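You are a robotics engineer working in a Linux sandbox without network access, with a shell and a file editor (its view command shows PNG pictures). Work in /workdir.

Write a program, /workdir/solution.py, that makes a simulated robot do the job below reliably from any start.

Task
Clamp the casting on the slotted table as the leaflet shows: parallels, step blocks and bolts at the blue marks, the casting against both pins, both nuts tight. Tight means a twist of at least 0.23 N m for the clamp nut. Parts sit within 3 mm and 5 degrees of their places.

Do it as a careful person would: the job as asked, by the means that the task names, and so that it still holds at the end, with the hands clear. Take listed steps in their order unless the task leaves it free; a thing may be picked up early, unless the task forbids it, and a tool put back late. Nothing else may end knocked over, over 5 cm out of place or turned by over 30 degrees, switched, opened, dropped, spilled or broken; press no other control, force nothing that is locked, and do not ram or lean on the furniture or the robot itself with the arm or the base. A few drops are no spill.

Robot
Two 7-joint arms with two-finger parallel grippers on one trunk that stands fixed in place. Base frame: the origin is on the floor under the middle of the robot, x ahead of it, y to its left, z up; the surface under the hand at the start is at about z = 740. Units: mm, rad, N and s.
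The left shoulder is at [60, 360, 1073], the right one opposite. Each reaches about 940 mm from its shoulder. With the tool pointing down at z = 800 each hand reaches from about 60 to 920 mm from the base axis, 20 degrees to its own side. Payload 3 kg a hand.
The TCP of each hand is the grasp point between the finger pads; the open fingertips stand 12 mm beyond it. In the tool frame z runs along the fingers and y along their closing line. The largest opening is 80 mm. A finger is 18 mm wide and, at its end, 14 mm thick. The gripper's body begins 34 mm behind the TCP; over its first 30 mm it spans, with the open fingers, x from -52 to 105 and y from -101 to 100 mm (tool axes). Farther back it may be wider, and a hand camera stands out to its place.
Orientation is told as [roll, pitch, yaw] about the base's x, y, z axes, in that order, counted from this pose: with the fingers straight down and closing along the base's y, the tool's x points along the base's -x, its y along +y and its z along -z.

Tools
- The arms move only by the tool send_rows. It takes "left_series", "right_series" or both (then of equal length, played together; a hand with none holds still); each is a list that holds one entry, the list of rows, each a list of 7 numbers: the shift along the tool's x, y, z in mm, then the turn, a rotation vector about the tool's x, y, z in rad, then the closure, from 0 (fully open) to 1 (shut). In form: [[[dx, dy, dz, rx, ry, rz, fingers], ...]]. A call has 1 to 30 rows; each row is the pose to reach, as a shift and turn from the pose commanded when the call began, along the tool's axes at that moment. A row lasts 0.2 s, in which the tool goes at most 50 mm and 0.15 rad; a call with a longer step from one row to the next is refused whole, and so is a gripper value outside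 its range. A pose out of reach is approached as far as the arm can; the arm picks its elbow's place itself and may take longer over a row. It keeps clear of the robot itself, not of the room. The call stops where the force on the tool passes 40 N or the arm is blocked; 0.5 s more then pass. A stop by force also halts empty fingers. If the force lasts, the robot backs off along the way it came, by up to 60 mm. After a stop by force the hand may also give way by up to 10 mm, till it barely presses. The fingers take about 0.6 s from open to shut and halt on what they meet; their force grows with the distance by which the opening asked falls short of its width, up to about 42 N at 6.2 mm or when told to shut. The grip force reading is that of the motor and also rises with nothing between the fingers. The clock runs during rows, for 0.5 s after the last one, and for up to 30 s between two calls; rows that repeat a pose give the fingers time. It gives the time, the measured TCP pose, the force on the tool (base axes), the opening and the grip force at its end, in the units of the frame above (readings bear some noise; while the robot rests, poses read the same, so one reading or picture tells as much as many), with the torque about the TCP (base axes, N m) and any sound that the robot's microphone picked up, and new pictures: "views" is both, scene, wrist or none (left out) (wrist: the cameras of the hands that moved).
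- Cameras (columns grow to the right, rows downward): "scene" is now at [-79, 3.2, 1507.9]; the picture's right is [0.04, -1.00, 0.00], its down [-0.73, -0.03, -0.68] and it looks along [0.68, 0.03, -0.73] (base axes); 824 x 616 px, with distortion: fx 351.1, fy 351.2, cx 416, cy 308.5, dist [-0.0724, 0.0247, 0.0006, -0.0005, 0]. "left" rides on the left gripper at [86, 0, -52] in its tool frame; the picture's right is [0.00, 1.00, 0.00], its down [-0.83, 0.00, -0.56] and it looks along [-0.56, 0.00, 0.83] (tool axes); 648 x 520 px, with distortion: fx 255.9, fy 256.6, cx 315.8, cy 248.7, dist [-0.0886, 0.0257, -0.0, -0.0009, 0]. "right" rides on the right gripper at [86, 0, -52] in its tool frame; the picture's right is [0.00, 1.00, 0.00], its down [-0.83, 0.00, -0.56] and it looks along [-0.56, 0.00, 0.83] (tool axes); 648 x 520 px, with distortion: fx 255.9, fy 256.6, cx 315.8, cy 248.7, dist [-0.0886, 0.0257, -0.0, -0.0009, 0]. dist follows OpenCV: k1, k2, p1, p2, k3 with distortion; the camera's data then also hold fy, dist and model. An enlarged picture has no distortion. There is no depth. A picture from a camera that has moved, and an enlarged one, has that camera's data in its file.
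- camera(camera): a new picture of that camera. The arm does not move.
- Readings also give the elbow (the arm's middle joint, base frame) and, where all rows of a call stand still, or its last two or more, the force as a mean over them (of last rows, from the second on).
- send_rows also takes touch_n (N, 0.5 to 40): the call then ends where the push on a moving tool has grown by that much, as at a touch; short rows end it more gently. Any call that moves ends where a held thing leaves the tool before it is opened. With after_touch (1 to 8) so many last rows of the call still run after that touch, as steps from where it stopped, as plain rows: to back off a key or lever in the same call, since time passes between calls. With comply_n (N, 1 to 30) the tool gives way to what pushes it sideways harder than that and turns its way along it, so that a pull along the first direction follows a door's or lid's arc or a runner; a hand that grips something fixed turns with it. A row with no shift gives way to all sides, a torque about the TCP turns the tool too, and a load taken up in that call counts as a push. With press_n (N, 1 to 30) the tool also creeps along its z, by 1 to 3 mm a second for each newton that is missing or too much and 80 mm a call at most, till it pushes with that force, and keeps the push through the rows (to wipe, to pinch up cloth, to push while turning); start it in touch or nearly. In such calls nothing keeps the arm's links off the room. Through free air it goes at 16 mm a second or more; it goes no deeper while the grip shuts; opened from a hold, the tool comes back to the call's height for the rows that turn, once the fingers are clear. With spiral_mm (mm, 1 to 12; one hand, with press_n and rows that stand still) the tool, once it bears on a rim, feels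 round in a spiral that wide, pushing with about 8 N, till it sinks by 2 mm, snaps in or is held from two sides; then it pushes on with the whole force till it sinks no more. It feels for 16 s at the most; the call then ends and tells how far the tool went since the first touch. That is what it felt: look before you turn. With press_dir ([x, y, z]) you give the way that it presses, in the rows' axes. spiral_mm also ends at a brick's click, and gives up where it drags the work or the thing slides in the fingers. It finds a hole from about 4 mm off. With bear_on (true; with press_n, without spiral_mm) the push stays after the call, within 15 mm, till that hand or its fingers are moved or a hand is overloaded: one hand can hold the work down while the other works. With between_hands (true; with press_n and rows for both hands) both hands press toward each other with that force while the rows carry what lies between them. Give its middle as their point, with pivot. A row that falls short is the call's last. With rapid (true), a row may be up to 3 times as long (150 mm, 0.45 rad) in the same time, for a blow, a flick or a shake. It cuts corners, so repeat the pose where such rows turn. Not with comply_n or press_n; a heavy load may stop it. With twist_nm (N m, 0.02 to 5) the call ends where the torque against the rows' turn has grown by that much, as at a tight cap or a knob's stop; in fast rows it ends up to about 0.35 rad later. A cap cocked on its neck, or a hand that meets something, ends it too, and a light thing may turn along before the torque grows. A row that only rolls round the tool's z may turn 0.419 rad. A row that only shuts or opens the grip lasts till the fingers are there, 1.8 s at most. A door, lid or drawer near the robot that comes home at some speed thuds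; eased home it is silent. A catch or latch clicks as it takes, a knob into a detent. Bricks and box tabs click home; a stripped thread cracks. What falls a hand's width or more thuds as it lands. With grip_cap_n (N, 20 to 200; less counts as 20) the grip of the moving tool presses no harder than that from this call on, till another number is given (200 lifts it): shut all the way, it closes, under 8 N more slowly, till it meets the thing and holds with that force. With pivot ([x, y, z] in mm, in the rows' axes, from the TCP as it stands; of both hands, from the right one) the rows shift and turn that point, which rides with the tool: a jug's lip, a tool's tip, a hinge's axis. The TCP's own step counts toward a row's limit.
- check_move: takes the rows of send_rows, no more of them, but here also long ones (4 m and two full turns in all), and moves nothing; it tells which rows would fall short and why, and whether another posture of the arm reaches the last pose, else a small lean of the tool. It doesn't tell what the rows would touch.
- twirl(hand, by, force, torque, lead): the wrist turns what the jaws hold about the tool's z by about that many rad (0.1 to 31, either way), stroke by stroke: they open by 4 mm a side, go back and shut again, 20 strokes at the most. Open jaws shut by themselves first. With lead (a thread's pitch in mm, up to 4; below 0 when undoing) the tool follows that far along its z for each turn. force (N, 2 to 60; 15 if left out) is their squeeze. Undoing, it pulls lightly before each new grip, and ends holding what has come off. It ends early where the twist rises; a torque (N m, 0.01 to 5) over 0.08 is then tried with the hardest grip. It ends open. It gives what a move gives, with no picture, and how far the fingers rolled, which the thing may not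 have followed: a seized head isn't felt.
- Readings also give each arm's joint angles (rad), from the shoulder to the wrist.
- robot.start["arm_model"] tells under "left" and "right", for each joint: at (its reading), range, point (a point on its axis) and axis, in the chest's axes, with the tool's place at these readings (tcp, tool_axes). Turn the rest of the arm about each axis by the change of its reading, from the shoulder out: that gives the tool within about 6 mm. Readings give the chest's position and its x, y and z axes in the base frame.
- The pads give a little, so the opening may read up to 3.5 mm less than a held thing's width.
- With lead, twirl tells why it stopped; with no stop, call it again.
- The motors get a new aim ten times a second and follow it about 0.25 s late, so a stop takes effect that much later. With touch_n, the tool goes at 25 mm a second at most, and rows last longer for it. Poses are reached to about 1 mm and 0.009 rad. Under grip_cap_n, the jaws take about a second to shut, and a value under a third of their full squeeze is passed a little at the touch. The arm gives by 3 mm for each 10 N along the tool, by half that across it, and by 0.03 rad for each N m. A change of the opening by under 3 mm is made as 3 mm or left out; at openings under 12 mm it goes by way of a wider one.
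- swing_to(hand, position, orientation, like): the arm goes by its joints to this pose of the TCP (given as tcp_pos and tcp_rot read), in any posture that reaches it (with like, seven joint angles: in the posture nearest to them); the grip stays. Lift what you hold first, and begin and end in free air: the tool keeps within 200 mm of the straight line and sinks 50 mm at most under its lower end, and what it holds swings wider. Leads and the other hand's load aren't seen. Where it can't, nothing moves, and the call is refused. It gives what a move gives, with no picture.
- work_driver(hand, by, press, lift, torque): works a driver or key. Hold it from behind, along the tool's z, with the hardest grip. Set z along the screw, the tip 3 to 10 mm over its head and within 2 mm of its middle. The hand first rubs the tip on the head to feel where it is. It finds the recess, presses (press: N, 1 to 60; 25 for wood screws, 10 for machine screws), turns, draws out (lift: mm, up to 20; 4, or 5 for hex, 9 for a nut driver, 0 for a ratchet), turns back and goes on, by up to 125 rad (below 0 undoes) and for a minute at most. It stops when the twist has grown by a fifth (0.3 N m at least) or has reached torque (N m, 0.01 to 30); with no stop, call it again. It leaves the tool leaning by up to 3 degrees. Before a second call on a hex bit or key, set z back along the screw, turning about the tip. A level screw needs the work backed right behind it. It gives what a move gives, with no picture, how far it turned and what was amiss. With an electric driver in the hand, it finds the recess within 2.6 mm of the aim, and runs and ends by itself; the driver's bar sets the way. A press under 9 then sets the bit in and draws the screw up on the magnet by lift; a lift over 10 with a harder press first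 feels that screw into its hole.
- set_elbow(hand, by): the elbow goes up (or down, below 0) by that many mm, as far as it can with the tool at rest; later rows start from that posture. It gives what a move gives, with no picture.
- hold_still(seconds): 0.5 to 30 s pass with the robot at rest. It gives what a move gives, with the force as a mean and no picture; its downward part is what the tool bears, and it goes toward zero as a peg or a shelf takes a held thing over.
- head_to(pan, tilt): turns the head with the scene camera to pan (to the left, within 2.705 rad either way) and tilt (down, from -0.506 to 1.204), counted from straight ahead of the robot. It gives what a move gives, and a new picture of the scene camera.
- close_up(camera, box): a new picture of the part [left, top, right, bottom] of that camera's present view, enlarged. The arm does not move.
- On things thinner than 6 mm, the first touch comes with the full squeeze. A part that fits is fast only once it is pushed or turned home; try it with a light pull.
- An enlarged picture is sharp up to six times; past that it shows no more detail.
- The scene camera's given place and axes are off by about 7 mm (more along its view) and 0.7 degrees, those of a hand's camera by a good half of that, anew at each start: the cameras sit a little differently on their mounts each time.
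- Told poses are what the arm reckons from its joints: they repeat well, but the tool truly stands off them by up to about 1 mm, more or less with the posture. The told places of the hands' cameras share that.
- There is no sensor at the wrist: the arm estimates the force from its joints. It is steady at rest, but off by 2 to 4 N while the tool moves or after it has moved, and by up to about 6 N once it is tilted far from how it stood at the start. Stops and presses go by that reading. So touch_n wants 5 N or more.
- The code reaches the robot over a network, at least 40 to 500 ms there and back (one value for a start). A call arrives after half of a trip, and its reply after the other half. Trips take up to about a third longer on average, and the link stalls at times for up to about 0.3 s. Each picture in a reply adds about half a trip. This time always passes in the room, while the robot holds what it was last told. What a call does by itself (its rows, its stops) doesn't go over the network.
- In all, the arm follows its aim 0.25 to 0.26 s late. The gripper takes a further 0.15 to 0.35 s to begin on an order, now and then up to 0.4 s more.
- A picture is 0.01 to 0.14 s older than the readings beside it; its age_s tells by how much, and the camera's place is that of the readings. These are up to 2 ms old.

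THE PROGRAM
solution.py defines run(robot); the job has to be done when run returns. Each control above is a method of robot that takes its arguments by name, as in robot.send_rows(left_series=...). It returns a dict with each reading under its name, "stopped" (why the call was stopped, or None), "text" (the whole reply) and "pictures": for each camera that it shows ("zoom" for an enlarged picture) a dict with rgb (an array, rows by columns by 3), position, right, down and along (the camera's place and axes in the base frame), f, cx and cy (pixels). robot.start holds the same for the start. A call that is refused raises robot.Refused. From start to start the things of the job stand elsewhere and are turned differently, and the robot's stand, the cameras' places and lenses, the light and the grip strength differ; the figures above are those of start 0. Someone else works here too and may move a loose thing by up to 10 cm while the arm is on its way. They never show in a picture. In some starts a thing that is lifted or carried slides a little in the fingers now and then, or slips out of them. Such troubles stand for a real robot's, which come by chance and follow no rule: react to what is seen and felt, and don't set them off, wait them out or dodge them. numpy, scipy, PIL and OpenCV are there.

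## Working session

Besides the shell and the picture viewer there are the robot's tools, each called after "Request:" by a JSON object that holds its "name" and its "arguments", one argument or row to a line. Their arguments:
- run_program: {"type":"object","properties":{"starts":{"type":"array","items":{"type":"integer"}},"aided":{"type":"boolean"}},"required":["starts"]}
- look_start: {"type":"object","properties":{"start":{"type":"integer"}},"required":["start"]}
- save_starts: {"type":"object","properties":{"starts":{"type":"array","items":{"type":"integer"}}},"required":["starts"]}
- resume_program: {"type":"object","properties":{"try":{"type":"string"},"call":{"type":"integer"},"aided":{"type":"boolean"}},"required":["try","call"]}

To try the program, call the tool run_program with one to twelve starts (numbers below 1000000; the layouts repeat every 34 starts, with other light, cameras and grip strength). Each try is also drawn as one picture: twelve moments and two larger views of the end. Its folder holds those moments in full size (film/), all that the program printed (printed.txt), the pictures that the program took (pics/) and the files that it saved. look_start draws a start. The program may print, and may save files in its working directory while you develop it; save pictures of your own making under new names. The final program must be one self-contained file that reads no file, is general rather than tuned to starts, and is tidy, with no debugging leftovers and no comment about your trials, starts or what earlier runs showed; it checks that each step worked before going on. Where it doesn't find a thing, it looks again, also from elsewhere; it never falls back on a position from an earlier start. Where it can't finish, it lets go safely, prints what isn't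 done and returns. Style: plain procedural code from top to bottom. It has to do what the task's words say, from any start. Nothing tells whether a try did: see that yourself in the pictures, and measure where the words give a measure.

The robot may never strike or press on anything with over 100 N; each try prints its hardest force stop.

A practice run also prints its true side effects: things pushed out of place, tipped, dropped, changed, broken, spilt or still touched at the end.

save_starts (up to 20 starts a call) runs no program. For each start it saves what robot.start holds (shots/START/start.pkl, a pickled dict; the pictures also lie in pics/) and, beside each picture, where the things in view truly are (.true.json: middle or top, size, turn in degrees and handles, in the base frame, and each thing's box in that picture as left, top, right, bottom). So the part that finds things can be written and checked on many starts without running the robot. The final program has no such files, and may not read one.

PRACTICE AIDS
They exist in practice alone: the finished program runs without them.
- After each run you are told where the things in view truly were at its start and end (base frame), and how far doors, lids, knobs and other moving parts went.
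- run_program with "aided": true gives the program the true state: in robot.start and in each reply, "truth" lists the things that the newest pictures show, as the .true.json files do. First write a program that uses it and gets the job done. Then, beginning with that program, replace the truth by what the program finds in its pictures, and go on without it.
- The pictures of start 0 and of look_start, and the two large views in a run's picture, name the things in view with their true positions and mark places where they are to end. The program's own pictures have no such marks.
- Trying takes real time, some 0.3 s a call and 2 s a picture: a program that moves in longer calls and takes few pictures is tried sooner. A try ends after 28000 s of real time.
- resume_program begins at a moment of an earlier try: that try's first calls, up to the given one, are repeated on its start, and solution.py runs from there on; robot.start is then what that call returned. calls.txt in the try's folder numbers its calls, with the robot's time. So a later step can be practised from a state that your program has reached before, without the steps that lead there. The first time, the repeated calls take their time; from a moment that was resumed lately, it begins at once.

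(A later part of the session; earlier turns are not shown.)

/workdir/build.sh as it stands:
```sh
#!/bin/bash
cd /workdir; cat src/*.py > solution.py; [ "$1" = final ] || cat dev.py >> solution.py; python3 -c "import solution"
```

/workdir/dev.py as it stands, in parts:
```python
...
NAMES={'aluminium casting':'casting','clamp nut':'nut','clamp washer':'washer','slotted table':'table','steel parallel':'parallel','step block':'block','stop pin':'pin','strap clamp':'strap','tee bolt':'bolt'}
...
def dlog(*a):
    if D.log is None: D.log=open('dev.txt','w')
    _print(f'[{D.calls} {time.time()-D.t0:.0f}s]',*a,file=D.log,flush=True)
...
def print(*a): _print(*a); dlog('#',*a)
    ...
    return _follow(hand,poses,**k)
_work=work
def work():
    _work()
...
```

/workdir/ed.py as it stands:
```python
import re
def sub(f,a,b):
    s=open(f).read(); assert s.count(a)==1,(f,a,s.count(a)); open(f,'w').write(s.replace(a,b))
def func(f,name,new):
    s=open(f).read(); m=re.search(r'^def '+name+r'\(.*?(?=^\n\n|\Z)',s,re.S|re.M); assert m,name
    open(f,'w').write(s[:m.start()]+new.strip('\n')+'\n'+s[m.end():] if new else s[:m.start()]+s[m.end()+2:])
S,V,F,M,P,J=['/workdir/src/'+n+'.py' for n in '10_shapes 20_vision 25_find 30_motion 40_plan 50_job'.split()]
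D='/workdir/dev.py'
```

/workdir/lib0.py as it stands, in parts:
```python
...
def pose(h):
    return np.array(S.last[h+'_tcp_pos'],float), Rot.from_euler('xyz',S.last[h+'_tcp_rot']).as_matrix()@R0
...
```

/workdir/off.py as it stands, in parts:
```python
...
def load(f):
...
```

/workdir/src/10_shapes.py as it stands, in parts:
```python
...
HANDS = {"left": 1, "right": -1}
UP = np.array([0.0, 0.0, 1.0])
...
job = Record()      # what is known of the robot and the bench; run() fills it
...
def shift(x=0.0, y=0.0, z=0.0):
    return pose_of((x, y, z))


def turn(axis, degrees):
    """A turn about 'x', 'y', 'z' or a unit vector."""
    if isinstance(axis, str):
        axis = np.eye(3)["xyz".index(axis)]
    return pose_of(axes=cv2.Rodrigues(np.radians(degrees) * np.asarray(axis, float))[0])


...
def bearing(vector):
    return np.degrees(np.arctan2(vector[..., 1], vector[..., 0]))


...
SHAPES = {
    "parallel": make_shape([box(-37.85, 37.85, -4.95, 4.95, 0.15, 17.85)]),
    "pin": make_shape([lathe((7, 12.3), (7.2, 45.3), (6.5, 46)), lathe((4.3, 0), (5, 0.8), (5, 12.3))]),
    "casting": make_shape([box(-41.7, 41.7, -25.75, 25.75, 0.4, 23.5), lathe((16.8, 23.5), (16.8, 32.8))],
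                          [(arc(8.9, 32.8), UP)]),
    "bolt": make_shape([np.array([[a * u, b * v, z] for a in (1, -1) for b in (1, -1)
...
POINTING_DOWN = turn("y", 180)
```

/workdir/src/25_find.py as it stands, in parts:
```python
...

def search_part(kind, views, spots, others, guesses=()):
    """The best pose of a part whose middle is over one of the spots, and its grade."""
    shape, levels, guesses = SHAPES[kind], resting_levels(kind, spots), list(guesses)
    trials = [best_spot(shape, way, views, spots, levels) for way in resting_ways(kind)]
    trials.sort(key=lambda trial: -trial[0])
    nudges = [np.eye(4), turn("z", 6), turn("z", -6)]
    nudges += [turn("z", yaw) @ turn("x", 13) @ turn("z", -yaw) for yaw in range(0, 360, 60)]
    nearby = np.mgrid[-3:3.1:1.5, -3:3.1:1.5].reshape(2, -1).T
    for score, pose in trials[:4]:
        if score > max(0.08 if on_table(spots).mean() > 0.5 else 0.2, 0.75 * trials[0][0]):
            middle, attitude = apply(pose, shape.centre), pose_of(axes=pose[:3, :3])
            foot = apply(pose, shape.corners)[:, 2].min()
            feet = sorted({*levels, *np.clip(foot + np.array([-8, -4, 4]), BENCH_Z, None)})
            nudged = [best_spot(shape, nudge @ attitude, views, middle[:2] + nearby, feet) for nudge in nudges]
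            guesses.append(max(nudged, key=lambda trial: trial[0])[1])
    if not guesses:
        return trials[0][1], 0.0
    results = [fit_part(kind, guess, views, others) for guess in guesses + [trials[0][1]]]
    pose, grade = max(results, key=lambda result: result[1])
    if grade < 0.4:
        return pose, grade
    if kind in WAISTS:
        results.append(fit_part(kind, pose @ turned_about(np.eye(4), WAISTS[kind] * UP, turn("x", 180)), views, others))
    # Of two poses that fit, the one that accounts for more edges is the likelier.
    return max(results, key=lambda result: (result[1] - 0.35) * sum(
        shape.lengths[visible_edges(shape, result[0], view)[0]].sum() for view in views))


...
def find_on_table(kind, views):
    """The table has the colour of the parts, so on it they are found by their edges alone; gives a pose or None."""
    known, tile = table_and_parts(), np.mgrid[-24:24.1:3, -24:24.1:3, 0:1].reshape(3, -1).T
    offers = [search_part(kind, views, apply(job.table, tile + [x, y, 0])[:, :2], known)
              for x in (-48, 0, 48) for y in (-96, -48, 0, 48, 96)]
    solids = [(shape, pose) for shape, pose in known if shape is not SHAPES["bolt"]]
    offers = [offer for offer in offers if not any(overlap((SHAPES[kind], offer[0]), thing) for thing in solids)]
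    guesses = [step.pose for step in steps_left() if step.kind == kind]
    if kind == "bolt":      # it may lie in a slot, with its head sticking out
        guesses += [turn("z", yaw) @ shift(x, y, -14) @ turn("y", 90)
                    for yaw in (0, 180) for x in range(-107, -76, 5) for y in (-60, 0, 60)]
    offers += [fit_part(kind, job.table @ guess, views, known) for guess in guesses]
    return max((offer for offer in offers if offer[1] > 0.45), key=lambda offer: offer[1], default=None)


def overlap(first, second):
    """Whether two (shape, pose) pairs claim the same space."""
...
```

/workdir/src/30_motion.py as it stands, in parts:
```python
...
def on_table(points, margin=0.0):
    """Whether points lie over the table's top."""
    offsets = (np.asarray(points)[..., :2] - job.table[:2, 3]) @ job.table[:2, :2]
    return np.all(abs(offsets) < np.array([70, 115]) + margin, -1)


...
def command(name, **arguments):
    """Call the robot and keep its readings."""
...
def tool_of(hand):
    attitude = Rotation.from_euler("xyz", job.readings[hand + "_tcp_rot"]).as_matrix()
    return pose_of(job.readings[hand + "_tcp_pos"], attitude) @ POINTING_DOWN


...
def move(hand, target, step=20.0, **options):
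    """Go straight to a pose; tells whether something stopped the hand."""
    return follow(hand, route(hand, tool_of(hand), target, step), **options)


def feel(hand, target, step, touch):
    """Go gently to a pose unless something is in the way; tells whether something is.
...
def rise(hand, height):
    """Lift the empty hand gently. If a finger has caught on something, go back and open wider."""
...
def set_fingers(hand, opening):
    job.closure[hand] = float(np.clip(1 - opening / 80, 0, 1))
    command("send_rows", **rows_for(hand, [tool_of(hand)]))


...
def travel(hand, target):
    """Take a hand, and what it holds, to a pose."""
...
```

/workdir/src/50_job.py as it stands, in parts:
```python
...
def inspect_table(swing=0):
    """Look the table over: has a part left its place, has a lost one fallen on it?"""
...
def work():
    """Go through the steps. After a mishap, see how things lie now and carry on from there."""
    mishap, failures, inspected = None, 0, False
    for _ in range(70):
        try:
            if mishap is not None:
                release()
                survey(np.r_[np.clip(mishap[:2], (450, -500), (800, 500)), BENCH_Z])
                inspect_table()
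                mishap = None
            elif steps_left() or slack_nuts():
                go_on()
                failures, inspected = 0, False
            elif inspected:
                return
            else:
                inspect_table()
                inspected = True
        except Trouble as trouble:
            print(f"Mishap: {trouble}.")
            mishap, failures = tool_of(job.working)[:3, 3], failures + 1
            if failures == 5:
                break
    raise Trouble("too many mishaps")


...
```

```bash
cd /workdir && python3 - <<'E'
from ed import *
sub(F,'''max(0.08 if on_table(spots).mean() > 0.5 else 0.2, 0.75''','''max(faintest, 0.75''')
sub(F,'''def search_part(kind, views, spots, others, guesses=()):''','''def search_part(kind, views, spots, others, guesses=(), faintest=0.2):''')
sub(F,'''tile + [x, y, 0])[:, :2], known)''','''tile + [x, y, 0])[:, :2], known, faintest=0.08)''')
sub(F,'''    offers = [offer for offer in offers if not any(overlap((SHAPES[kind], offer[0]), thing) for thing in solids)]
''','''    offers = [(pose, grade) for pose, grade in offers
              if grade > 0.55 and not any(overlap((SHAPES[kind], pose), thing) for thing in solids)]
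''')
sub(J,'''                inspect_table()
                mishap = None''','''                inspect_table((0, 35, -35, 15)[failures - 1])
                mishap = None''')
E
for r in 51 53; do echo == $r; grep -n -B8 -A22 "Mishap: the right bolt" runs/026_start$r/dev.txt | grep -v measure_table | cut -c1-170; done; grep -B8 -A8 "Mishap" runs/026_start52/dev.txt | grep -v measure_table | cut -c1-170
```

```text
== 51
63-[237 375s] plan bolt 3.0s right cost 4.9 w 10 open 22 at [ 0.   0.  80.5] lean 0/0
64-[240 377s]   pick_up v47 bolt 0.81 err [-1.  -0.5 -0.5] tilt 0.2/0 dyaw 1.7
65-[248 388s]   hold v48 1.0s 0.83 moved [ 0.3 -0.2  0.1] [-0.   0.2  0. ] err [-0.8 -0.2 -0.4] tilt 0.3/0 dyaw 1.2
67-[248 388s]   head -0.9 0 dyaw 0.3
68-[254 399s]   lower 0.9
70-[265 424s]   sits v49 right bolt False 0.83 [1.4 0.3 0. ] 0.3 true [0.5 0.1 0.5] 0 tilt 0
71:[265 424s] # Mishap: the right bolt does not sit in its place.
72-[266 425s] == survey [671.9 -92.4 740. ]
73-[272 432s] stock v50 1.7s washer0.83 nut0.83 bolt0.60 strap0.68 block0.75 washer0.78 block0.50 strap0.79 nut0.82 
74-[272 432s] == inspect
76-[278 439s]   sits v52 casting True 0.80 [0.7 0.1 0. ] 0.4 true [ 1.2  0.7 -0.6] -1 tilt 0
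78-[278 439s]   sits v52 left bolt True 0.80 [-0.3 -0.6 -0. ] 0.1 true [ 0.4 -0.3  0.5] 1 tilt 0
79-[278 440s] stock v52 0.7s bolt0.65 block0.81 
80-[278 440s] ==== STEP right bolt
81-[286 450s] stock v54 0.5s bolt0.69 | bolt err [-0.6 -0.2 -0.5] tilt 0.0/0 dyaw 5.7
83-[292 457s]   sits v56 right bolt True 0.83 [0.6 0.2 0.1] 0.0 true [0.5 0.1 0.5] 0 tilt 0
84-[292 457s] ==== STEP right step block
85-[300 466s] stock v58 0.7s washer0.83 strap0.68 block0.90 | block err [-0.8 -0.3  0. ] tilt 0.0/0 dyaw 0.2
86-[301 470s] plan block 3.2s right cost 5.7 w 36 open 48 at [ 6.   0.  28.4] lean 0/0
87-[304 472s]   pick_up v60 block 0.90 err [-0.5  0.6 -0.9] tilt 0.5/0 dyaw 0.5
88-[311 484s]   hold v61 1.1s 0.91 moved [-0.6  0.1  1.5] [ 0.1  0.3 -0.1] err [-0.1  0.1 -1. ] tilt 0.4/1 dyaw 0.3
90-[317 494s]   lower 0.6
92-[320 498s]   sits v62 right step block True 0.89 [ 0.1  0.2 -0. ] 0.2 true [-0.3  0.   0. ] -1 tilt 0
93-[320 498s] ==== STEP left step block
== 53
74-[267 402s] plan bolt 2.5s right cost 5.1 w 10 open 22 at [ 0.   0.  80.5] lean 0/0
75-[270 404s]   pick_up v54 bolt 0.81 err [-0.3 -0.6 -0.4] tilt 0.6/0 dyaw -1.9
76-[278 418s]   hold v55 1.1s 0.83 moved [-0.7 -1.  -0. ] [-0.3  0.3 -0.1] err [ 0.  -1.2  0.3] tilt 0.4/0 dyaw -2.1
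78-[278 418s]   head 2.4 0 dyaw 0.3
79-[284 429s]   lower 0.5
81-[293 455s]   sits v56 right bolt False 0.83 [-2.6 -0.4  0. ] 0.2 true [-2.6 -0.4  0.5] 1 tilt 0
82:[293 455s] # Mishap: the right bolt does not sit in its place.
83-[294 457s] == survey [620.3  -9.6 740. ]
84-[300 462s] stock v57 0.5s block0.81 nut0.84 washer0.85 strap0.76 bolt0.61 washer0.76 nut0.87 strap0.76 
85-[300 462s] == inspect
87-[306 469s]   sits v59 casting True 0.81 [0.2 0.1 0.2] 0.2 true [ 0.9  0.4 -0.6] 1 tilt 0
89-[306 469s]   sits v59 left bolt True 0.86 [-0.8 -0.   0. ] 0.1 true [-1.   1.1  0.5] 1 tilt 0
90-[306 470s] stock v59 0.3s block0.81 bolt0.68 
91-[306 470s] ==== STEP right bolt
92-[314 480s] stock v61 0.5s bolt0.71 | bolt err [-0.3 -0.1 -0.4] tilt 0.0/0 dyaw -2.2
94-[320 487s]   sits v63 right bolt False 0.83 [-3.1 -0.9  0.1] 0.1 true [-2.6 -0.4  0.5] 1 tilt 0
95-[321 489s] plan bolt 2.2s right cost 4.9 w 10 open 22 at [ 0.   0.  80.5] lean 0/0
96-[324 492s]   pick_up v65 bolt 0.81 err [ 0.1 -0.5 -0.3] tilt 0.5/0 dyaw -0.5
98-[332 500s]   sits v66 right bolt True 0.81 [-0.1 -0.3  0. ] 0.2 true [ 0.6 -0.2  0.5] 0 tilt 0
99-[332 500s] ==== STEP right step block
100-[340 511s] stock v67 0.9s block0.86 washer0.64 strap0.76 | block err [-0.4 -0.1  0. ] tilt 0.0/0 dyaw 0.7
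101-[341 516s] plan block 4.6s right cost 5.1 w 36 open 48 at [ 6.   0.  28.4] lean 0/0
102-[344 518s]   pick_up v69 block 0.92 err [-0.   0.5 -0.5] tilt 0.4/0 dyaw 0.4
103-[351 530s]   hold v70 1.0s 0.89 moved [-0.6 -0.6 -0.3] [ 0.  -0.1 -0. ] err [ 0.3  0.7 -0.1] tilt 0.1/0 dyaw 1.0
[279 436s]   pick_up v52 block 0.91 err [ 0.3  0.1 -0.3] tilt 90.4/90 dyaw 13.5
[287 453s]   hold v53 1.0s 0.93 moved [-0.3 -0.9  0. ] [-0.2 -0.2 -0.1] err [ 1.1 -1.2  0. ] tilt 14.9/15 dyaw 0.2
[293 462s]   lower 0.2
[295 464s] ==== STEP right step block
[303 475s] stock v54 0.8s block0.88 | block err [ 0.2 -0.7  0. ] tilt 0.0/0 dyaw 0.2
[306 481s] plan block 6.4s left cost 8.2 w 36 open 48 at [ 6.   0.  28.4] lean 0/0
[309 485s]   pick_up v56 block 0.91 err [ 1.1 -0.4 -0.6] tilt 0.2/0 dyaw 0.1
[315 493s] STOP send_rows stopped in row 7 (left hand): the held thing left the tool; the commanded pose is now the measured one
[315 493s] # Mishap: the block slipped out.
[316 494s] == survey [517.5 -98.7 740. ]
[324 504s] stock v57 1.2s washer0.80 nut0.87 nut0.55 block0.92 
[324 504s] == inspect
[330 511s]   sits v59 right bolt True 0.82 [-1.   0.9  0.1] 0.0 true [-0.9 -0.1  0.5] 0 tilt 0
[330 512s]   sits v59 casting True 0.81 [0.9 0.4 0.1] 0.2 true [ 1.   0.1 -0.6] 0 tilt 0
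```

```bash
cd /workdir && awk '/STEP right nut/{f=1} f' runs/026_start69/dev.txt | grep -v measure_table | cut -c1-230 | head -60; python3 - <<'E'
import json,glob
d=json.load(open(sorted(glob.glob('/workdir/shots/1/pics/*scene*.true.json'))[0]))
for t in (d if isinstance(d,list) else d.get('things',d)):
    if any(k in str(t.get('name')) for k in ('bolt','nut','pin','washer')): print(t)
E
```

```text
[433 691s] ==== STEP right nut
[441 700s] stock v80 0.7s nut0.84 | nut err [0.  0.1 0. ] tilt 0.0/0 dyaw -43.0
[442 701s] plan nut 1.1s right cost 4.4 w 28 open 40 at [ 0.   0.  15.3] lean 0/0
[445 704s]   pick_up v82 nut 0.85 err [ 0.4 -0.1  0.2] tilt 0.6/0 dyaw -43.0
[453 716s]   hold v83 0.8s 0.79 moved [-1.1 -0.2 -0.8] [ 0.1 -0.2  0. ] err [0.8 1.1 0.3] tilt 0.4/1 dyaw -42.5
[453 716s]   over_bolt v83 bolt 0.78 err [ 0.4  0.4 -0.3] tilt 0.4/0 dyaw 1.0
[459 736s]   lower -0.6
[528 966s]   stroke 10 167 {} False rolled 168 (26.6, 31.6) off [-0.1 -0.2 -1.1] bolt[  0.1 -60.2  25. ]-5 strap[ -0.6 -69.3  48. ]-2 nut[  0.1 -60.2  68. ]33
[535 985s]   stroke 11 167 {} False rolled 167 (27.4, 32.4) off [-0.1  0.6 -0.1] bolt[  0.1 -60.2  26. ]-6 strap[ -0.6 -69.3  48. ]-2 nut[  0.1 -60.2  68. ]-134
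[542 1001s]   stroke 12 167 {} False rolled 167 (27.4, 32.2) off [ 0.8 -0.2 -0.7] bolt[  0.1 -60.2  26. ]-7 strap[ -0.6 -69.3  48. ]-2 nut[  0.1 -60.2  68. ]-165
[549 1016s]   stroke 13 167 {} False rolled 167 (27.4, 31.5) off [-0.5  1.1  0.5] bolt[  0.1 -60.2  26. ]-7 strap[ -0.6 -69.3  48. ]-2 nut[  0.1 -60.2  68. ]-166
[553 1021s] STOP send_rows stopped in row 3 (right hand): the torque grew by the amount asked; the commanded pose is now the measured one
[556 1024s]   stroke 14 90 {'twist_nm': 0.26} True rolled 9 (27.0, 31.8) off [0.2 0.3 0.8] bolt[  0.1 -60.2  26. ]-7 strap[ -0.6 -69.3  48. ]-2 nut[  0.1 -60.2  68. ]-166
[563 1031s]   GAP v85 0.33 bolt[  0.1 -60.2  26. ]-7 strap[ -0.6 -69.3  48. ]-2 nut[  0.1 -60.2  68. ]-166
[563 1031s] ==== STEP left nut
[571 1039s] stock v86 0.6s nut0.79 | nut err [-0.2  0.4  0. ] tilt 0.0/0 dyaw 16.3
[572 1040s] plan nut 0.9s left cost 4.5 w 28 open 40 at [ 0.   0.  15.3] lean 0/0
[575 1042s]   pick_up v88 nut 0.85 err [-0.3  0.3  0.2] tilt 0.7/0 dyaw 16.4
[583 1053s]   hold v89 0.8s 0.82 moved [-0.3  0.2 -0.1] [-0.1 -0.4 -0. ] err [0.1 0.6 0.5] tilt 0.4/0 dyaw 16.3
[583 1053s]   over_bolt v89 bolt 0.78 err [ 0.1 -0.2 -0.4] tilt 0.2/0 dyaw -0.2
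[589 1068s]   lower -0.4
[657 1282s]   stroke 10 166 {} False rolled 167 (26.6, 31.8) off [ 0.7  0.4 -0.4] bolt[ 1.1 59.6 25. ]-4 strap[ 0.6 67.9 48. ]0 nut[ 1.1 59.6 68. ]-53
[664 1301s]   stroke 11 166 {} False rolled 166 (27.4, 32.3) off [ 0.4  0.7 -0.3] bolt[ 1.1 59.6 26. ]-6 strap[ 0.6 67.9 48. ]0 nut[ 1.1 59.6 68. ]140
[671 1321s]   stroke 12 166 {} False rolled 166 (27.4, 31.9) off [0.2 0.8 0.4] bolt[ 0.1 59.8 26. ]-7 strap[ 0.6 67.9 48. ]0 nut[ 0.1 59.8 68. ]104
[678 1339s]   stroke 13 166 {} False rolled 166 (27.0, 31.8) off [-0.5 -0.4  0.9] bolt[ 0.1 59.8 26. ]-7 strap[ 0.6 67.9 48. ]0 nut[ 0.1 59.8 68. ]103
[682 1345s] STOP send_rows stopped in row 3 (left hand): the torque grew by the amount asked; the commanded pose is now the measured one
[685 1349s]   stroke 14 90 {'twist_nm': 0.26} True rolled 11 (26.6, 32.1) off [0.5 0.1 0.4] bolt[ 0.1 59.8 26. ]-7 strap[ 0.6 67.9 48. ]0 nut[ 0.1 59.8 68. ]103
[692 1356s]   GAP v91 0.16 bolt[ 0.1 59.8 26. ]-7 strap[ 0.6 67.9 48. ]0 nut[ 0.1 59.8 68. ]103
[692 1356s] == inspect
[698 1362s]   sits v92 right strap True 0.83 [ 0. -0.  0.] 0.8 true [ 0.  -0.1 -0.5] -1 tilt 0
[698 1363s]   sits v92 right step block True 0.87 [-0.4  0.5 -0. ] 0.4 true [-0.3  0.6  0. ] 0 tilt 0
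[698 1363s]   sits v92 casting True 0.84 [ 0.3  0.4 -0.2] 0.2 true [-0.   0.  -0.6] 0 tilt 0
[698 1364s]   sits v92 left strap True 0.82 [ 0.3 -1.1 -0. ] 0.5 true [-0.2 -0.9 -0.5] 1 tilt 0
[698 1364s]   sits v92 left step block True 0.80 [ 0.5 -0.3  0. ] 0.4 true [-0.1 -0.4  0. ] 0 tilt 0
[698 1364s]   sits v92 left nut True 0.84 [ 0.3 -0.2  0. ] 0.0 true [-0.6  0.  -0. ] 14 tilt 0
[698 1364s]   sits v92 right nut True 0.83 [ 0.9 -0.1 -0.1] 0.1 true [ 0.6 -0.  -0. ] 16 tilt 0
[698 1365s] stock v92 0.2s  
[701 1370s] # The casting is clamped.
[701 1370s] END 1203.9 cpu 78.339161787 MB 370
{'name': 'stop pin', 'centre': [439.0, 401.0, 763.0], 'size': [14.0, 14.0, 46.0], 'yaw': 95.0, 'tilt': 0, 'foot_top_z': [740.0, 786.0], 'box': [258, 322, 268, 336]}
{'name': 'tee bolt', 'centre': [486.0, 381.0, 796.0], 'size': [18.0, 18.0, 87.0], 'yaw': -90.0, 'tilt': 0, 'foot_top_z': [752.0, 839.0], 'box': [266, 295, 282, 320]}
{'name': 'clamp washer', 'centre': [570.0, 300.0, 762.0], 'size': [25.0, 25.0, 5.0], 'yaw': -90.0, 'tilt': 0, 'foot_top_z': [760.0, 765.0], 'box': [309, 288, 318, 296]}
{'name': 'stop pin', 'centre': [442.0, -364.0, 763.0], 'size': [14.0, 14.0, 46.0], 'yaw': -61.0, 'tilt': 0, 'foot_top_z': [740.0, 786.0], 'box': [561, 331, 572, 345]}
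{'name': 'tee bolt', 'centre': [494.0, -237.0, 796.0], 'size': [18.0, 18.0, 87.0], 'yaw': -91.0, 'tilt': 0, 'foot_top_z': [752.0, 839.0], 'box': [509, 301, 522, 326]}
{'name': 'clamp washer', 'centre': [581.0, -160.0, 762.0], 'size': [25.0, 25.0, 5.0], 'yaw': -91.0, 'tilt': 0, 'foot_top_z': [760.0, 765.0], 'box': [476, 291, 485, 299]}
{'name': 'clamp nut', 'centre': [394.0, 294.0, 748.0], 'size': [28.0, 28.0, 16.0], 'yaw': -105.0, 'tilt': 0, 'foot_top_z': [740.0, 756.0], 'box': [295, 343, 308, 355]}
{'name': 'clamp nut', 'centre': [530.0, -194.0, 760.0], 'size': [28.0, 28.0, 16.0], 'yaw': -42.0, 'tilt': 0, 'foot_top_z': [752.0, 768.0], 'box': [490, 304, 501, 315]}
```

```bash
cd /workdir && python3 - <<'E'
from ed import *
sub(D,'''_work=work
''','''_tighten=tighten
def tighten(nut):
    _tighten(nut)
    if not (os.path.exists('/workdir/back') and os.getcwd().split('start')[-1] in open('/workdir/back').read().split()): return
    hand, seat = job.working, np.r_[nut.pose[:2, 3], (job.table @ nut.step.pose)[2, 3]]
    start = shift(*seat + 18 * UP) @ turn("z", bearing(seat - job.shoulders[hand]) - 45 * HANDS[hand] + 45) @ POINTING_DOWN
    set_fingers(hand,38); travel(hand,shift(z=28)@start); feel(hand,start,2.5,8)
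    def note(tag):
        command('camera',camera=hand); t=[u for u in D.truth if norm((u['centre']-seat)[:2])<15]
        dlog('BACK',tag,f"{bearing((inv(start)@tool_of(hand))[:3,0]):.1f}",job.readings[hand+'_wrist_torque'][2],[(NAMES[u['name']],u['yaw']) for u in t])
    move(hand,start@turn('z',4)); move(hand,start); note('open'); set_fingers(hand,0); note('shut')
    for a in (-2,-4,-6,-8,-10,-14,-20,-14,-10,-6,-2,2,6,12,20,40):
        move(hand,start@turn('z',a)); note(a)
    set_fingers(hand,38); note('open'); rise(hand,45)
_work=work
''')
E
echo "71 72" > back; printf "107,left strap,line\n73,left strap,line\n74,right strap,line\n75,right strap,hover\n75,left step block,hover\n" > faults.txt; ./build.sh
```

```text
(no output)
```

Request:
{"name": "run_program", "arguments": {
  "starts": [107,71,72,73,74,75],
  "aided": true
}}

```text
start 107: the program ran to its end; ended at 1690 s after 877 calls; force stops 0; side effects: none; picture: runs/027_start107/film.png
truly, at the start (base frame, mm): slotted table middle [621.0, 75.0, 756.0], turned -100.0 degrees; aluminium casting middle [717.0, 495.0, 765.0], turned -91.0 degrees; stop pin middle [451.0, 472.0, 763.0], turned 45.0 degrees; tee bolt middle [550.0, 388.0, 796.0], turned -89.0 degrees; steel parallel middle [754.0, -375.0, 761.0], turned -159.0 degrees; step block middle [811.0, 354.0, 768.0], turned 128.0 degrees; strap clamp middle [654.0, 410.0, 766.0], turned -89.0 degrees; clamp washer middle [636.0, 310.0, 762.0], turned -89.0 degrees; stop pin middle [579.0, -270.0, 775.0], turned -142.0 degrees; tee bolt middle [564.0, -215.0, 796.0], turned -115.0 degrees; steel parallel middle [734.0, -302.0, 761.0], turned 163.0 degrees; step block middle [809.0, -233.0, 773.0], turned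 -69.0 degrees; strap clamp middle [651.0, -277.0, 766.0], turned -115.0 degrees; clamp washer middle [675.0, -178.0, 762.0], turned -115.0 degrees; clamp nut middle [519.0, 325.0, 760.0], turned -11.0 degrees; clamp nut middle [637.0, -79.0, 754.0], turned 158.0 degrees
truly, at the end (base frame, mm): slotted table middle [621.0, 75.0, 756.0], turned -100.0 degrees; aluminium casting middle [622.0, 75.0, 806.0], turned -100.0 degrees; stop pin middle [659.0, 98.0, 783.0], turned 12.0 degrees; tee bolt middle [630.0, 134.0, 798.0], turned -106.0 degrees; step block middle [627.0, 174.0, 793.0], turned -100.0 degrees; strap clamp middle [633.0, 143.0, 820.0], turned 79.0 degrees; clamp washer middle [631.0, 134.0, 829.0], turned -145.0 degrees; stop pin middle [649.0, 39.0, 783.0], turned -91.0 degrees; tee bolt middle [610.0, 16.0, 798.0], turned -105.0 degrees; steel parallel middle [606.0, 78.0, 781.0], turned -100.0 degrees; step block middle [592.0, -22.0, 793.0], turned -100.0 degrees; strap clamp middle [608.0, 7.0, 820.0], turned -100.0 degrees; clamp washer middle [610.0, 16.0, 829.0], turned -108.0 degrees; clamp nut middle [630.0, 134.0, 840.0], turned 111.0 degrees; clamp nut middle [610.0, 16.0, 840.0], turned -29.0 degrees; clamp parts board middle [650.0, 365.0, 752.0], turned -89.0 degrees
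Mishap: the parallel is not where it was.
Mishap: the strap slipped out.
Mishap: the strap does not go down over the bolt.
The casting is clamped.

start 71: the program ran to its end; ended at 1486 s after 808 calls; force stops 0; side effects: none; picture: runs/027_start71/film.png
truly, at the start (base frame, mm): slotted table middle [615.0, 52.0, 756.0], turned -90.0 degrees; aluminium casting middle [742.0, 281.0, 764.0], turned 109.0 degrees; stop pin middle [504.0, 436.0, 763.0], turned -73.0 degrees; tee bolt middle [480.0, 330.0, 796.0], turned -90.0 degrees; steel parallel middle [690.0, -366.0, 761.0], turned 100.0 degrees; step block middle [636.0, 213.0, 773.0], turned 22.0 degrees; strap clamp middle [585.0, 350.0, 766.0], turned -90.0 degrees; clamp washer middle [565.0, 250.0, 762.0], turned -90.0 degrees; stop pin middle [551.0, -360.0, 775.0], turned -156.0 degrees; tee bolt middle [483.0, -329.0, 796.0], turned -82.0 degrees; steel parallel middle [644.0, -349.0, 761.0], turned 96.0 degrees; step block middle [687.0, -138.0, 761.0], turned -90.0 degrees; strap clamp middle [590.0, -335.0, 766.0], turned -82.0 degrees; clamp washer middle [557.0, -239.0, 762.0], turned -82.0 degrees; clamp nut middle [490.0, 260.0, 760.0], turned -90.0 degrees; clamp nut middle [441.0, -121.0, 748.0], turned 165.0 degrees
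truly, at the end (base frame, mm): slotted table middle [615.0, 53.0, 756.0], turned -90.0 degrees; aluminium casting middle [615.0, 52.0, 806.0], turned 90.0 degrees; stop pin middle [648.0, 83.0, 783.0], turned -89.0 degrees; tee bolt middle [614.0, 113.0, 798.0], turned -96.0 degrees; step block middle [603.0, 152.0, 793.0], turned -90.0 degrees; strap clamp middle [615.0, 121.0, 820.0], turned 89.0 degrees; clamp washer middle [615.0, 113.0, 829.0], turned -65.0 degrees; stop pin middle [648.0, 23.0, 783.0], turned -125.0 degrees; tee bolt middle [615.0, -7.0, 798.0], turned -95.0 degrees; steel parallel middle [600.0, 52.0, 781.0], turned 90.0 degrees; step block middle [603.0, -47.0, 793.0], turned -90.0 degrees; strap clamp middle [614.0, -17.0, 820.0], turned -90.0 degrees; clamp washer middle [615.0, -7.0, 829.0], turned -37.0 degrees; clamp nut middle [614.0, 113.0, 840.0], turned 22.0 degrees; clamp nut middle [615.0, -7.0, 840.0], turned -57.0 degrees; clamp parts board middle [580.0, 305.0, 752.0], turned -90.0 degrees
The casting is clamped.

start 72: the program ran to its end; ended at 1403 s after 818 calls; force stops 0; side effects: none; picture: runs/027_start72/film.png
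truly, at the start (base frame, mm): slotted table middle [629.0, 58.0, 756.0], turned -99.0 degrees; aluminium casting middle [710.0, 353.0, 768.0], turned -133.0 degrees; stop pin middle [448.0, 485.0, 763.0], turned 86.0 degrees; tee bolt middle [514.0, 343.0, 796.0], turned -83.0 degrees; steel parallel middle [732.0, -220.0, 745.0], turned -67.0 degrees; step block middle [706.0, 252.0, 773.0], turned 156.0 degrees; strap clamp middle [616.0, 376.0, 766.0], turned -83.0 degrees; clamp washer middle [609.0, 275.0, 762.0], turned -83.0 degrees; stop pin middle [492.0, -388.0, 763.0], turned -115.0 degrees; tee bolt middle [461.0, -219.0, 796.0], turned -91.0 degrees; steel parallel middle [625.0, -277.0, 761.0], turned 54.0 degrees; step block middle [699.0, -162.0, 773.0], turned 95.0 degrees; strap clamp middle [566.0, -241.0, 766.0], turned -91.0 degrees; clamp washer middle [548.0, -141.0, 762.0], turned -91.0 degrees; clamp nut middle [459.0, 306.0, 748.0], turned -150.0 degrees; clamp nut middle [475.0, -176.0, 760.0], turned 135.0 degrees
truly, at the end (base frame, mm): slotted table middle [629.0, 58.0, 756.0], turned -99.0 degrees; aluminium casting middle [629.0, 58.0, 806.0], turned 81.0 degrees; stop pin middle [666.0, 82.0, 783.0], turned 64.0 degrees; tee bolt middle [638.0, 117.0, 798.0], turned -104.0 degrees; steel parallel middle [615.0, 60.0, 781.0], turned -99.0 degrees; step block middle [632.0, 157.0, 793.0], turned -99.0 degrees; strap clamp middle [640.0, 125.0, 820.0], turned 81.0 degrees; clamp washer middle [639.0, 117.0, 829.0], turned -95.0 degrees; stop pin middle [657.0, 23.0, 783.0], turned -115.0 degrees; tee bolt middle [620.0, -2.0, 798.0], turned -104.0 degrees; step block middle [602.0, -39.0, 793.0], turned -99.0 degrees; strap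 clamp middle [618.0, -11.0, 820.0], turned -100.0 degrees; clamp washer middle [620.0, -2.0, 829.0], turned -45.0 degrees; clamp nut middle [638.0, 117.0, 840.0], turned -35.0 degrees; clamp nut middle [620.0, -2.0, 840.0], turned -84.0 degrees; clamp parts board middle [617.0, 331.0, 752.0], turned -83.0 degrees
The casting is clamped.

start 73: the program ran to its end; ended at 1685 s after 870 calls; force stops 0; side effects: none; picture: runs/027_start73/film.png
truly, at the start (base frame, mm): slotted table middle [621.0, 75.0, 756.0], turned -100.0 degrees; aluminium casting middle [717.0, 495.0, 765.0], turned -91.0 degrees; stop pin middle [451.0, 472.0, 763.0], turned 45.0 degrees; tee bolt middle [550.0, 388.0, 796.0], turned -89.0 degrees; steel parallel middle [754.0, -375.0, 761.0], turned -159.0 degrees; step block middle [811.0, 354.0, 768.0], turned 128.0 degrees; strap clamp middle [654.0, 410.0, 766.0], turned -89.0 degrees; clamp washer middle [636.0, 310.0, 762.0], turned -89.0 degrees; stop pin middle [579.0, -270.0, 775.0], turned -142.0 degrees; tee bolt middle [564.0, -215.0, 796.0], turned -115.0 degrees; steel parallel middle [734.0, -302.0, 761.0], turned 163.0 degrees; step block middle [809.0, -233.0, 773.0], turned -69.0 degrees; strap clamp middle [651.0, -277.0, 766.0], turned -115.0 degrees; clamp washer middle [675.0, -178.0, 762.0], turned -115.0 degrees; clamp nut middle [519.0, 325.0, 760.0], turned -11.0 degrees; clamp nut middle [637.0, -79.0, 754.0], turned 158.0 degrees
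truly, at the end (base frame, mm): slotted table middle [621.0, 75.0, 756.0], turned -100.0 degrees; aluminium casting middle [622.0, 74.0, 806.0], turned -100.0 degrees; stop pin middle [659.0, 98.0, 783.0], turned 33.0 degrees; tee bolt middle [633.0, 133.0, 798.0], turned -106.0 degrees; steel parallel middle [635.0, 73.0, 781.0], turned -101.0 degrees; step block middle [626.0, 174.0, 793.0], turned -100.0 degrees; strap clamp middle [634.0, 143.0, 820.0], turned 80.0 degrees; clamp washer middle [633.0, 134.0, 829.0], turned -105.0 degrees; stop pin middle [649.0, 39.0, 783.0], turned -77.0 degrees; tee bolt middle [610.0, 16.0, 798.0], turned -105.0 degrees; steel parallel middle [607.0, 77.0, 781.0], turned 80.0 degrees; step block middle [592.0, -21.0, 793.0], turned -100.0 degrees; strap clamp middle [608.0, 7.0, 820.0], turned -100.0 degrees; clamp washer middle [610.0, 16.0, 829.0], turned -67.0 degrees; clamp nut middle [610.0, 16.0, 840.0], turned 92.0 degrees; clamp nut middle [633.0, 133.0, 840.0], turned -17.0 degrees
Mishap: the strap slipped out.
The left bolt seems to be out of its place.
The casting is clamped.

start 74: the program ran to its end; ended at 1510 s after 766 calls; force stops 0; side effects: none; picture: runs/027_start74/film.png
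truly, at the start (base frame, mm): slotted table middle [709.0, 26.0, 756.0], turned -102.0 degrees; aluminium casting middle [873.0, 336.0, 756.0], turned -52.0 degrees; stop pin middle [573.0, 460.0, 747.0], turned 90.0 degrees; tee bolt middle [573.0, 351.0, 796.0], turned -91.0 degrees; steel parallel middle [792.0, -306.0, 761.0], turned 150.0 degrees; step block middle [747.0, 218.0, 773.0], turned 1.0 degrees; strap clamp middle [678.0, 370.0, 766.0], turned -91.0 degrees; clamp washer middle [657.0, 270.0, 762.0], turned -91.0 degrees; stop pin middle [629.0, -343.0, 775.0], turned 37.0 degrees; tee bolt middle [564.0, -304.0, 796.0], turned -90.0 degrees; steel parallel middle [719.0, -368.0, 761.0], turned -60.0 degrees; step block middle [741.0, -219.0, 773.0], turned 116.0 degrees; strap clamp middle [669.0, -324.0, 766.0], turned -90.0 degrees; clamp washer middle [649.0, -224.0, 762.0], turned -90.0 degrees; clamp nut middle [631.0, 325.0, 760.0], turned -133.0 degrees; clamp nut middle [553.0, -150.0, 748.0], turned -132.0 degrees
truly, at the end (base frame, mm): slotted table middle [709.0, 26.0, 756.0], turned -102.0 degrees; aluminium casting middle [710.0, 28.0, 806.0], turned -103.0 degrees; stop pin middle [748.0, 48.0, 783.0], turned -11.0 degrees; tee bolt middle [721.0, 85.0, 798.0], turned -108.0 degrees; steel parallel middle [695.0, 28.0, 781.0], turned 78.0 degrees; step block middle [719.0, 125.0, 793.0], turned -103.0 degrees; strap clamp middle [723.0, 92.0, 820.0], turned 77.0 degrees; clamp washer middle [721.0, 84.0, 829.0], turned -131.0 degrees; stop pin middle [735.0, -10.0, 783.0], turned 33.0 degrees; tee bolt middle [696.0, -32.0, 798.0], turned -108.0 degrees; step block middle [677.0, -68.0, 793.0], turned -102.0 degrees; strap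 clamp middle [694.0, -42.0, 820.0], turned -102.0 degrees; clamp washer middle [696.0, -33.0, 829.0], turned -49.0 degrees; clamp nut middle [696.0, -32.0, 840.0], turned -28.0 degrees; clamp nut middle [721.0, 85.0, 840.0], turned 62.0 degrees; clamp parts board middle [672.0, 325.0, 752.0], turned -91.0 degrees
Mishap: the strap slipped out.
The casting is clamped.

start 75: the program ran to its end; ended at 1560 s after 895 calls; force stops 0; side effects: none; picture: runs/027_start75/film.png
truly, at the start (base frame, mm): slotted table middle [636.0, -88.0, 756.0], turned -71.0 degrees; aluminium casting middle [685.0, 348.0, 764.0], turned 124.0 degrees; stop pin middle [563.0, 379.0, 763.0], turned -81.0 degrees; tee bolt middle [524.0, 202.0, 796.0], turned -80.0 degrees; steel parallel middle [791.0, -416.0, 749.0], turned -81.0 degrees; step block middle [701.0, 140.0, 773.0], turned 172.0 degrees; strap clamp middle [624.0, 239.0, 766.0], turned -80.0 degrees; clamp washer middle [622.0, 138.0, 762.0], turned -80.0 degrees; stop pin middle [461.0, -411.0, 763.0], turned -94.0 degrees; tee bolt middle [509.0, -388.0, 796.0], turned -94.0 degrees; steel parallel middle [678.0, -449.0, 761.0], turned 76.0 degrees; step block middle [682.0, -314.0, 773.0], turned 117.0 degrees; strap clamp middle [612.0, -415.0, 766.0], turned -94.0 degrees; clamp washer middle [599.0, -314.0, 762.0], turned -94.0 degrees; clamp nut middle [570.0, 185.0, 760.0], turned 170.0 degrees; clamp nut middle [460.0, -310.0, 752.0], turned -92.0 degrees
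truly, at the end (base frame, mm): slotted table middle [636.0, -88.0, 756.0], turned -71.0 degrees; aluminium casting middle [636.0, -88.0, 806.0], turned 109.0 degrees; stop pin middle [658.0, -49.0, 783.0], turned -116.0 degrees; tee bolt middle [616.0, -32.0, 798.0], turned -76.0 degrees; steel parallel middle [650.0, -83.0, 781.0], turned -70.0 degrees; step block middle [657.0, -186.0, 793.0], turned -71.0 degrees; strap clamp middle [614.0, -23.0, 820.0], turned 109.0 degrees; clamp washer middle [617.0, -32.0, 829.0], turned -137.0 degrees; stop pin middle [678.0, -105.0, 783.0], turned -59.0 degrees; tee bolt middle [656.0, -145.0, 798.0], turned -76.0 degrees; steel parallel middle [622.0, -92.0, 781.0], turned 109.0 degrees; step block middle [593.0, 1.0, 793.0], turned -71.0 degrees; strap clamp middle [659.0, -154.0, 820.0], turned -71.0 degrees; clamp washer middle [656.0, -145.0, 829.0], turned -95.0 degrees; clamp nut middle [616.0, -32.0, 840.0], turned -69.0 degrees; clamp nut middle [656.0, -145.0, 840.0], turned 62.0 degrees
Mishap: the parallel is not where it was.
Mishap: the parallel is not where it was.
Mishap: the block met something.
Mishap: the strap slipped out.
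The right bolt seems to be out of its place.
The casting is clamped.
```

```bash
cd /workdir && for r in 71 72; do grep BACK runs/027_start$r/dev.txt | sed "s/[(')]//g" | cut -d' ' -f4- | cut -c1-110; echo; done; grep -E "casting|Mishap|FAULT" runs/027_start74/dev.txt | cut -c1-160
```

```text
open -0.0 0.11 [bolt, -96.0, strap, -90.0, washer, -37.0, nut, -63.0]
shut -0.0 0.11 [bolt, -96.0, strap, -90.0, washer, -37.0, nut, -63.0]
-2 -1.5 -0.17 [bolt, -96.0, strap, -90.0, washer, -37.0, nut, -62.0]
-4 -4.2 -0.05 [bolt, -96.0, strap, -90.0, washer, -36.0, nut, -62.0]
-6 -6.1 -0.02 [bolt, -96.0, strap, -90.0, washer, -36.0, nut, -62.0]
-8 -8.0 -0.05 [bolt, -96.0, strap, -90.0, washer, -36.0, nut, -62.0]
-10 -9.8 -0.21 [bolt, -96.0, strap, -90.0, washer, -36.0, nut, -62.0]
-14 -13.5 -0.4 [bolt, -96.0, strap, -90.0, washer, -36.0, nut, -61.0]
-20 -20.1 -0.45 [bolt, -95.0, strap, -90.0, washer, -36.0, nut, -55.0]
-14 -15.4 0.26 [bolt, -96.0, strap, -90.0, washer, -36.0, nut, -55.0]
-10 -10.1 0.56 [bolt, -96.0, strap, -90.0, washer, -36.0, nut, -56.0]
-6 -5.9 0.4 [bolt, -96.0, strap, -90.0, washer, -36.0, nut, -57.0]
-2 -1.9 0.37 [bolt, -96.0, strap, -90.0, washer, -37.0, nut, -57.0]
2 2.4 0.18 [bolt, -96.0, strap, -90.0, washer, -37.0, nut, -57.0]
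6 6.0 0.19 [bolt, -96.0, strap, -90.0, washer, -37.0, nut, -57.0]
12 12.1 0.08 [bolt, -96.0, strap, -90.0, washer, -37.0, nut, -57.0]
20 18.9 0.55 [bolt, -96.0, strap, -91.0, washer, -37.0, nut, -58.0]
40 41.1 0.14 [bolt, -96.0, strap, -91.0, washer, -37.0, nut, -59.0]
open 41.3 0.11 [bolt, -96.0, strap, -91.0, washer, -37.0, nut, -58.0]
open 0.1 0.07 [bolt, -96.0, strap, 89.0, washer, -66.0, nut, 18.0]
shut 0.4 -0.06 [bolt, -96.0, strap, 89.0, washer, -66.0, nut, 18.0]
-2 -1.2 -0.68 [bolt, -96.0, strap, 89.0, washer, -66.0, nut, 19.0]
-4 -3.6 -0.79 [bolt, -96.0, strap, 89.0, washer, -66.0, nut, 20.0]
-6 -6.1 -0.64 [bolt, -96.0, strap, 89.0, washer, -65.0, nut, 22.0]
-8 -8.5 -0.68 [bolt, -95.0, strap, 89.0, washer, -65.0, nut, 23.0]
-10 -9.8 -0.46 [bolt, -95.0, strap, 89.0, washer, -65.0, nut, 24.0]
-14 -13.7 -0.47 [bolt, -95.0, strap, 90.0, washer, -64.0, nut, 25.0]
-20 -20.2 -0.41 [bolt, -95.0, strap, 90.0, washer, -64.0, nut, 26.0]
-14 -15.5 0.0 [bolt, -95.0, strap, 90.0, washer, -64.0, nut, 26.0]
-10 -9.3 -0.05 [bolt, -95.0, strap, 90.0, washer, -64.0, nut, 26.0]
-6 -6.6 -0.03 [bolt, -95.0, strap, 90.0, washer, -64.0, nut, 26.0]
-2 -2.2 0.23 [bolt, -95.0, strap, 90.0, washer, -64.0, nut, 25.0]
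2 2.0 0.36 [bolt, -95.0, strap, 89.0, washer, -64.0, nut, 23.0]
6 6.0 0.32 [bolt, -95.0, strap, 89.0, washer, -65.0, nut, 23.0]
12 12.3 0.23 [bolt, -95.0, strap, 89.0, washer, -65.0, nut, 22.0]
20 20.2 0.0 [bolt, -96.0, strap, 89.0, washer, -65.0, nut, 22.0]
40 39.7 0.14 [bolt, -96.0, strap, 89.0, washer, -65.0, nut, 22.0]
open 39.8 -0.18 [bolt, -96.0, strap, 89.0, washer, -65.0, nut, 22.0]

open 0.2 0.08 [bolt, -104.0, strap, -100.0, washer, -45.0, nut, -85.0]
shut 0.3 0.13 [bolt, -104.0, strap, -100.0, washer, -45.0, nut, -85.0]
-2 -1.9 -0.22 [bolt, -104.0, strap, -100.0, washer, -45.0, nut, -85.0]
-4 -4.1 -0.15 [bolt, -104.0, strap, -100.0, washer, -45.0, nut, -84.0]
-6 -5.9 -0.07 [bolt, -104.0, strap, -99.0, washer, -45.0, nut, -84.0]
-8 -8.1 -0.23 [bolt, -104.0, strap, -99.0, washer, -45.0, nut, -84.0]
-10 -10.2 -0.07 [bolt, -104.0, strap, -99.0, washer, -45.0, nut, -84.0]
-14 -14.1 0.03 [bolt, -104.0, strap, -99.0, washer, -45.0, nut, -84.0]
-20 -19.4 -0.21 [bolt, -104.0, strap, -99.0, washer, -45.0, nut, -84.0]
-14 -15.3 0.47 [bolt, -104.0, strap, -99.0, washer, -45.0, nut, -84.0]
-10 -9.9 0.1 [bolt, -104.0, strap, -99.0, washer, -45.0, nut, -84.0]
-6 -6.1 0.21 [bolt, -104.0, strap, -99.0, washer, -45.0, nut, -84.0]
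-2 -1.8 0.29 [bolt, -104.0, strap, -100.0, washer, -45.0, nut, -85.0]
2 2.3 0.14 [bolt, -104.0, strap, -100.0, washer, -45.0, nut, -85.0]
6 5.9 -0.01 [bolt, -104.0, strap, -100.0, washer, -45.0, nut, -85.0]
12 12.0 0.25 [bolt, -104.0, strap, -100.0, washer, -45.0, nut, -85.0]
20 19.8 0.42 [bolt, -104.0, strap, -100.0, washer, -45.0, nut, -85.0]
40 40.5 0.11 [bolt, -105.0, strap, -100.0, washer, -46.0, nut, -85.0]
open 40.5 0.08 [bolt, -105.0, strap, -100.0, washer, -46.0, nut, -85.0]
open -0.1 0.02 [bolt, -105.0, strap, 81.0, washer, -96.0, nut, -37.0]
shut -0.1 0.12 [bolt, -104.0, strap, 81.0, washer, -96.0, nut, -37.0]
-2 -1.3 -0.35 [bolt, -104.0, strap, 81.0, washer, -95.0, nut, -37.0]
-4 -3.7 -0.49 [bolt, -104.0, strap, 81.0, washer, -95.0, nut, -36.0]
-6 -5.9 -0.32 [bolt, -104.0, strap, 81.0, washer, -95.0, nut, -34.0]
-8 -8.1 -0.3 [bolt, -104.0, strap, 82.0, washer, -95.0, nut, -32.0]
-10 -10.3 -0.38 [bolt, -104.0, strap, 82.0, washer, -94.0, nut, -30.0]
-14 -13.7 -0.16 [bolt, -104.0, strap, 82.0, washer, -94.0, nut, -27.0]
-20 -20.3 -0.26 [bolt, -104.0, strap, 82.0, washer, -94.0, nut, -20.0]
-14 -15.2 0.29 [bolt, -104.0, strap, 82.0, washer, -94.0, nut, -22.0]
-10 -9.9 0.27 [bolt, -104.0, strap, 82.0, washer, -94.0, nut, -26.0]
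-6 -6.4 0.36 [bolt, -104.0, strap, 82.0, washer, -95.0, nut, -29.0]
-2 -1.7 0.39 [bolt, -104.0, strap, 82.0, washer, -95.0, nut, -30.0]
2 2.2 0.32 [bolt, -104.0, strap, 81.0, washer, -95.0, nut, -31.0]
6 6.1 0.33 [bolt, -104.0, strap, 81.0, washer, -95.0, nut, -31.0]
12 12.2 0.18 [bolt, -104.0, strap, 81.0, washer, -95.0, nut, -31.0]
20 20.0 0.06 [bolt, -104.0, strap, 81.0, washer, -95.0, nut, -31.0]
40 39.6 0.27 [bolt, -104.0, strap, 81.0, washer, -95.0, nut, -35.0]
open 39.7 -0.01 [bolt, -104.0, strap, 81.0, washer, -95.0, nut, -35.0]

[42 83s] stock v13 12.4s nut0.89 washer0.88 casting0.87 strap0.84 block0.82 pin0.75 bolt0.67 
[160 267s] ==== STEP casting
[168 277s] stock v35 0.6s casting0.83 | casting err [-0.2  0.8  0.3] tilt 0.0/0 dyaw 0.2
[169 278s] plan casting 1.4s left cost 11.2 w 52 open 64 at [ 1.2  0.  17.5] lean 15/15
[172 281s]   pick_up v37 casting 0.83 err [-0.4  0.7  0.4] tilt 0.6/0 dyaw 0.2
[192 317s]   sits v39 casting True 0.83 [ 1.5 -0.2 -0.1] 0.3 true [ 2.   0.4 -0.6] 0 tilt 0
[374 582s] !!!! FAULT 74,right strap,line
[377 588s] # Mishap: the strap slipped out.
[390 611s]   sits v71 casting True 0.65 [0.4 2.6 0.1] 1.1 true [ 0.6  2.2 -0.6] -1 tilt 0
[763 1569s]   sits v104 casting True 0.81 [-0.1  2.  -0.1] 0.9 true [ 0.6  2.2 -0.6] -1 tilt 0
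[766 1576s] # The casting is clamped.
```

```bash
cd /workdir && rm -f back; grep -hE "sits v[0-9]+ casting" runs/02[1-7]_*/dev.txt | python3 -c "
import sys,re,numpy as np
R=[]
for l in sys.stdin:
    m=re.search(r'casting (\w+) ([\d.]+) \[(.*?)\] ([\d.]+) true \[(.*?)\] (\S+)',l)
    if m and m[1]=='True': R.append([float(m[2]),*map(float,m[3].split()),float(m[4]),*map(float,m[5].split()),float(m[6])])
R=np.array(R); g=R[:,1]-30*np.radians(R[:,4]); np.set_printoptions(precision=2,suppress=True)
print(len(R),R.mean(0),R.std(0)); print(np.c_[g,R][np.argsort(g)[:14]])
"; grep -h Mishap runs/02[2-7]_*/dev.txt | sed 's/.*Mishap: //' | sort | uniq -c | sort -rn | head -30
```

```text
144 [ 0.8   0.98  0.19 -0.09  0.31  1.13  0.24 -0.6  -0.16] [0.06 0.42 0.75 0.1  0.17 0.61 0.91 0.   0.56]
[[-0.57  0.81 -0.1   2.   -0.1   0.9   0.6   2.2  -0.6  -1.  ]
 [-0.18  0.65  0.4   2.6   0.1   1.1   0.6   2.2  -0.6  -1.  ]
 [-0.11  0.81  0.2  -0.9  -0.2   0.6   0.4  -0.9  -0.6  -1.  ]
 [-0.1   0.82  0.   -0.3  -0.    0.2   0.    0.   -0.6  -1.  ]
 [-0.06  0.8   0.2   1.   -0.1   0.5   1.    0.2  -0.6   0.  ]
 [ 0.05  0.82  0.1  -0.1  -0.1   0.1   1.   -0.2  -0.6  -1.  ]
 [ 0.09  0.83  0.3  -0.2  -0.1   0.4   1.   -0.1  -0.6  -1.  ]
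 [ 0.1   0.83  0.2   0.8  -0.1   0.2   0.8   1.2  -0.6   0.  ]
 [ 0.1   0.84  0.2   0.1  -0.2   0.2   0.    0.   -0.6   0.  ]
 [ 0.1   0.81  0.2   0.1   0.2   0.2   0.9   0.4  -0.6   1.  ]
 [ 0.1   0.83  0.2   0.1  -0.2   0.2   0.   -0.   -0.6   0.  ]
 [ 0.1   0.81  0.2   0.4  -0.    0.2   0.    0.   -0.6   0.  ]
 [ 0.14  0.85  0.3  -0.4  -0.2   0.3   0.   -1.   -0.6   0.  ]
 [ 0.14  0.79  0.3  -0.2  -0.1   0.3  -0.    0.   -0.6   1.  ]]
      8 the strap slipped out.
      7 the fingers met something at the bolt.
      7 the bolt slipped out.
      6 the strap does not go down over the bolt.
      6 the right bolt does not sit in its place.
      6 the parallel is not where it was.
      5 the right strap does not sit in its place.
      4 no way to get hold of the bolt.
      2 the strap is not where it was.
      2 the nut slipped out.
      2 the left hand did not get there.
      2 the fingers did not close on the bolt.
      2 the casting slipped out.
      2 the bolt met something.
      2 the block met something.
      1 the washer slipped out.
      1 the washer is not where it was.
      1 the washer does not go down over the bolt.
      1 the pin does not go into its hole.
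      1 the nut is not where it was.
      1 the left strap does not sit in its place.
      1 the left bolt does not sit in its place.
      1 the bolt does not meet the table's top.
      1 the block slipped out.
      1 something is under the bolt.
```

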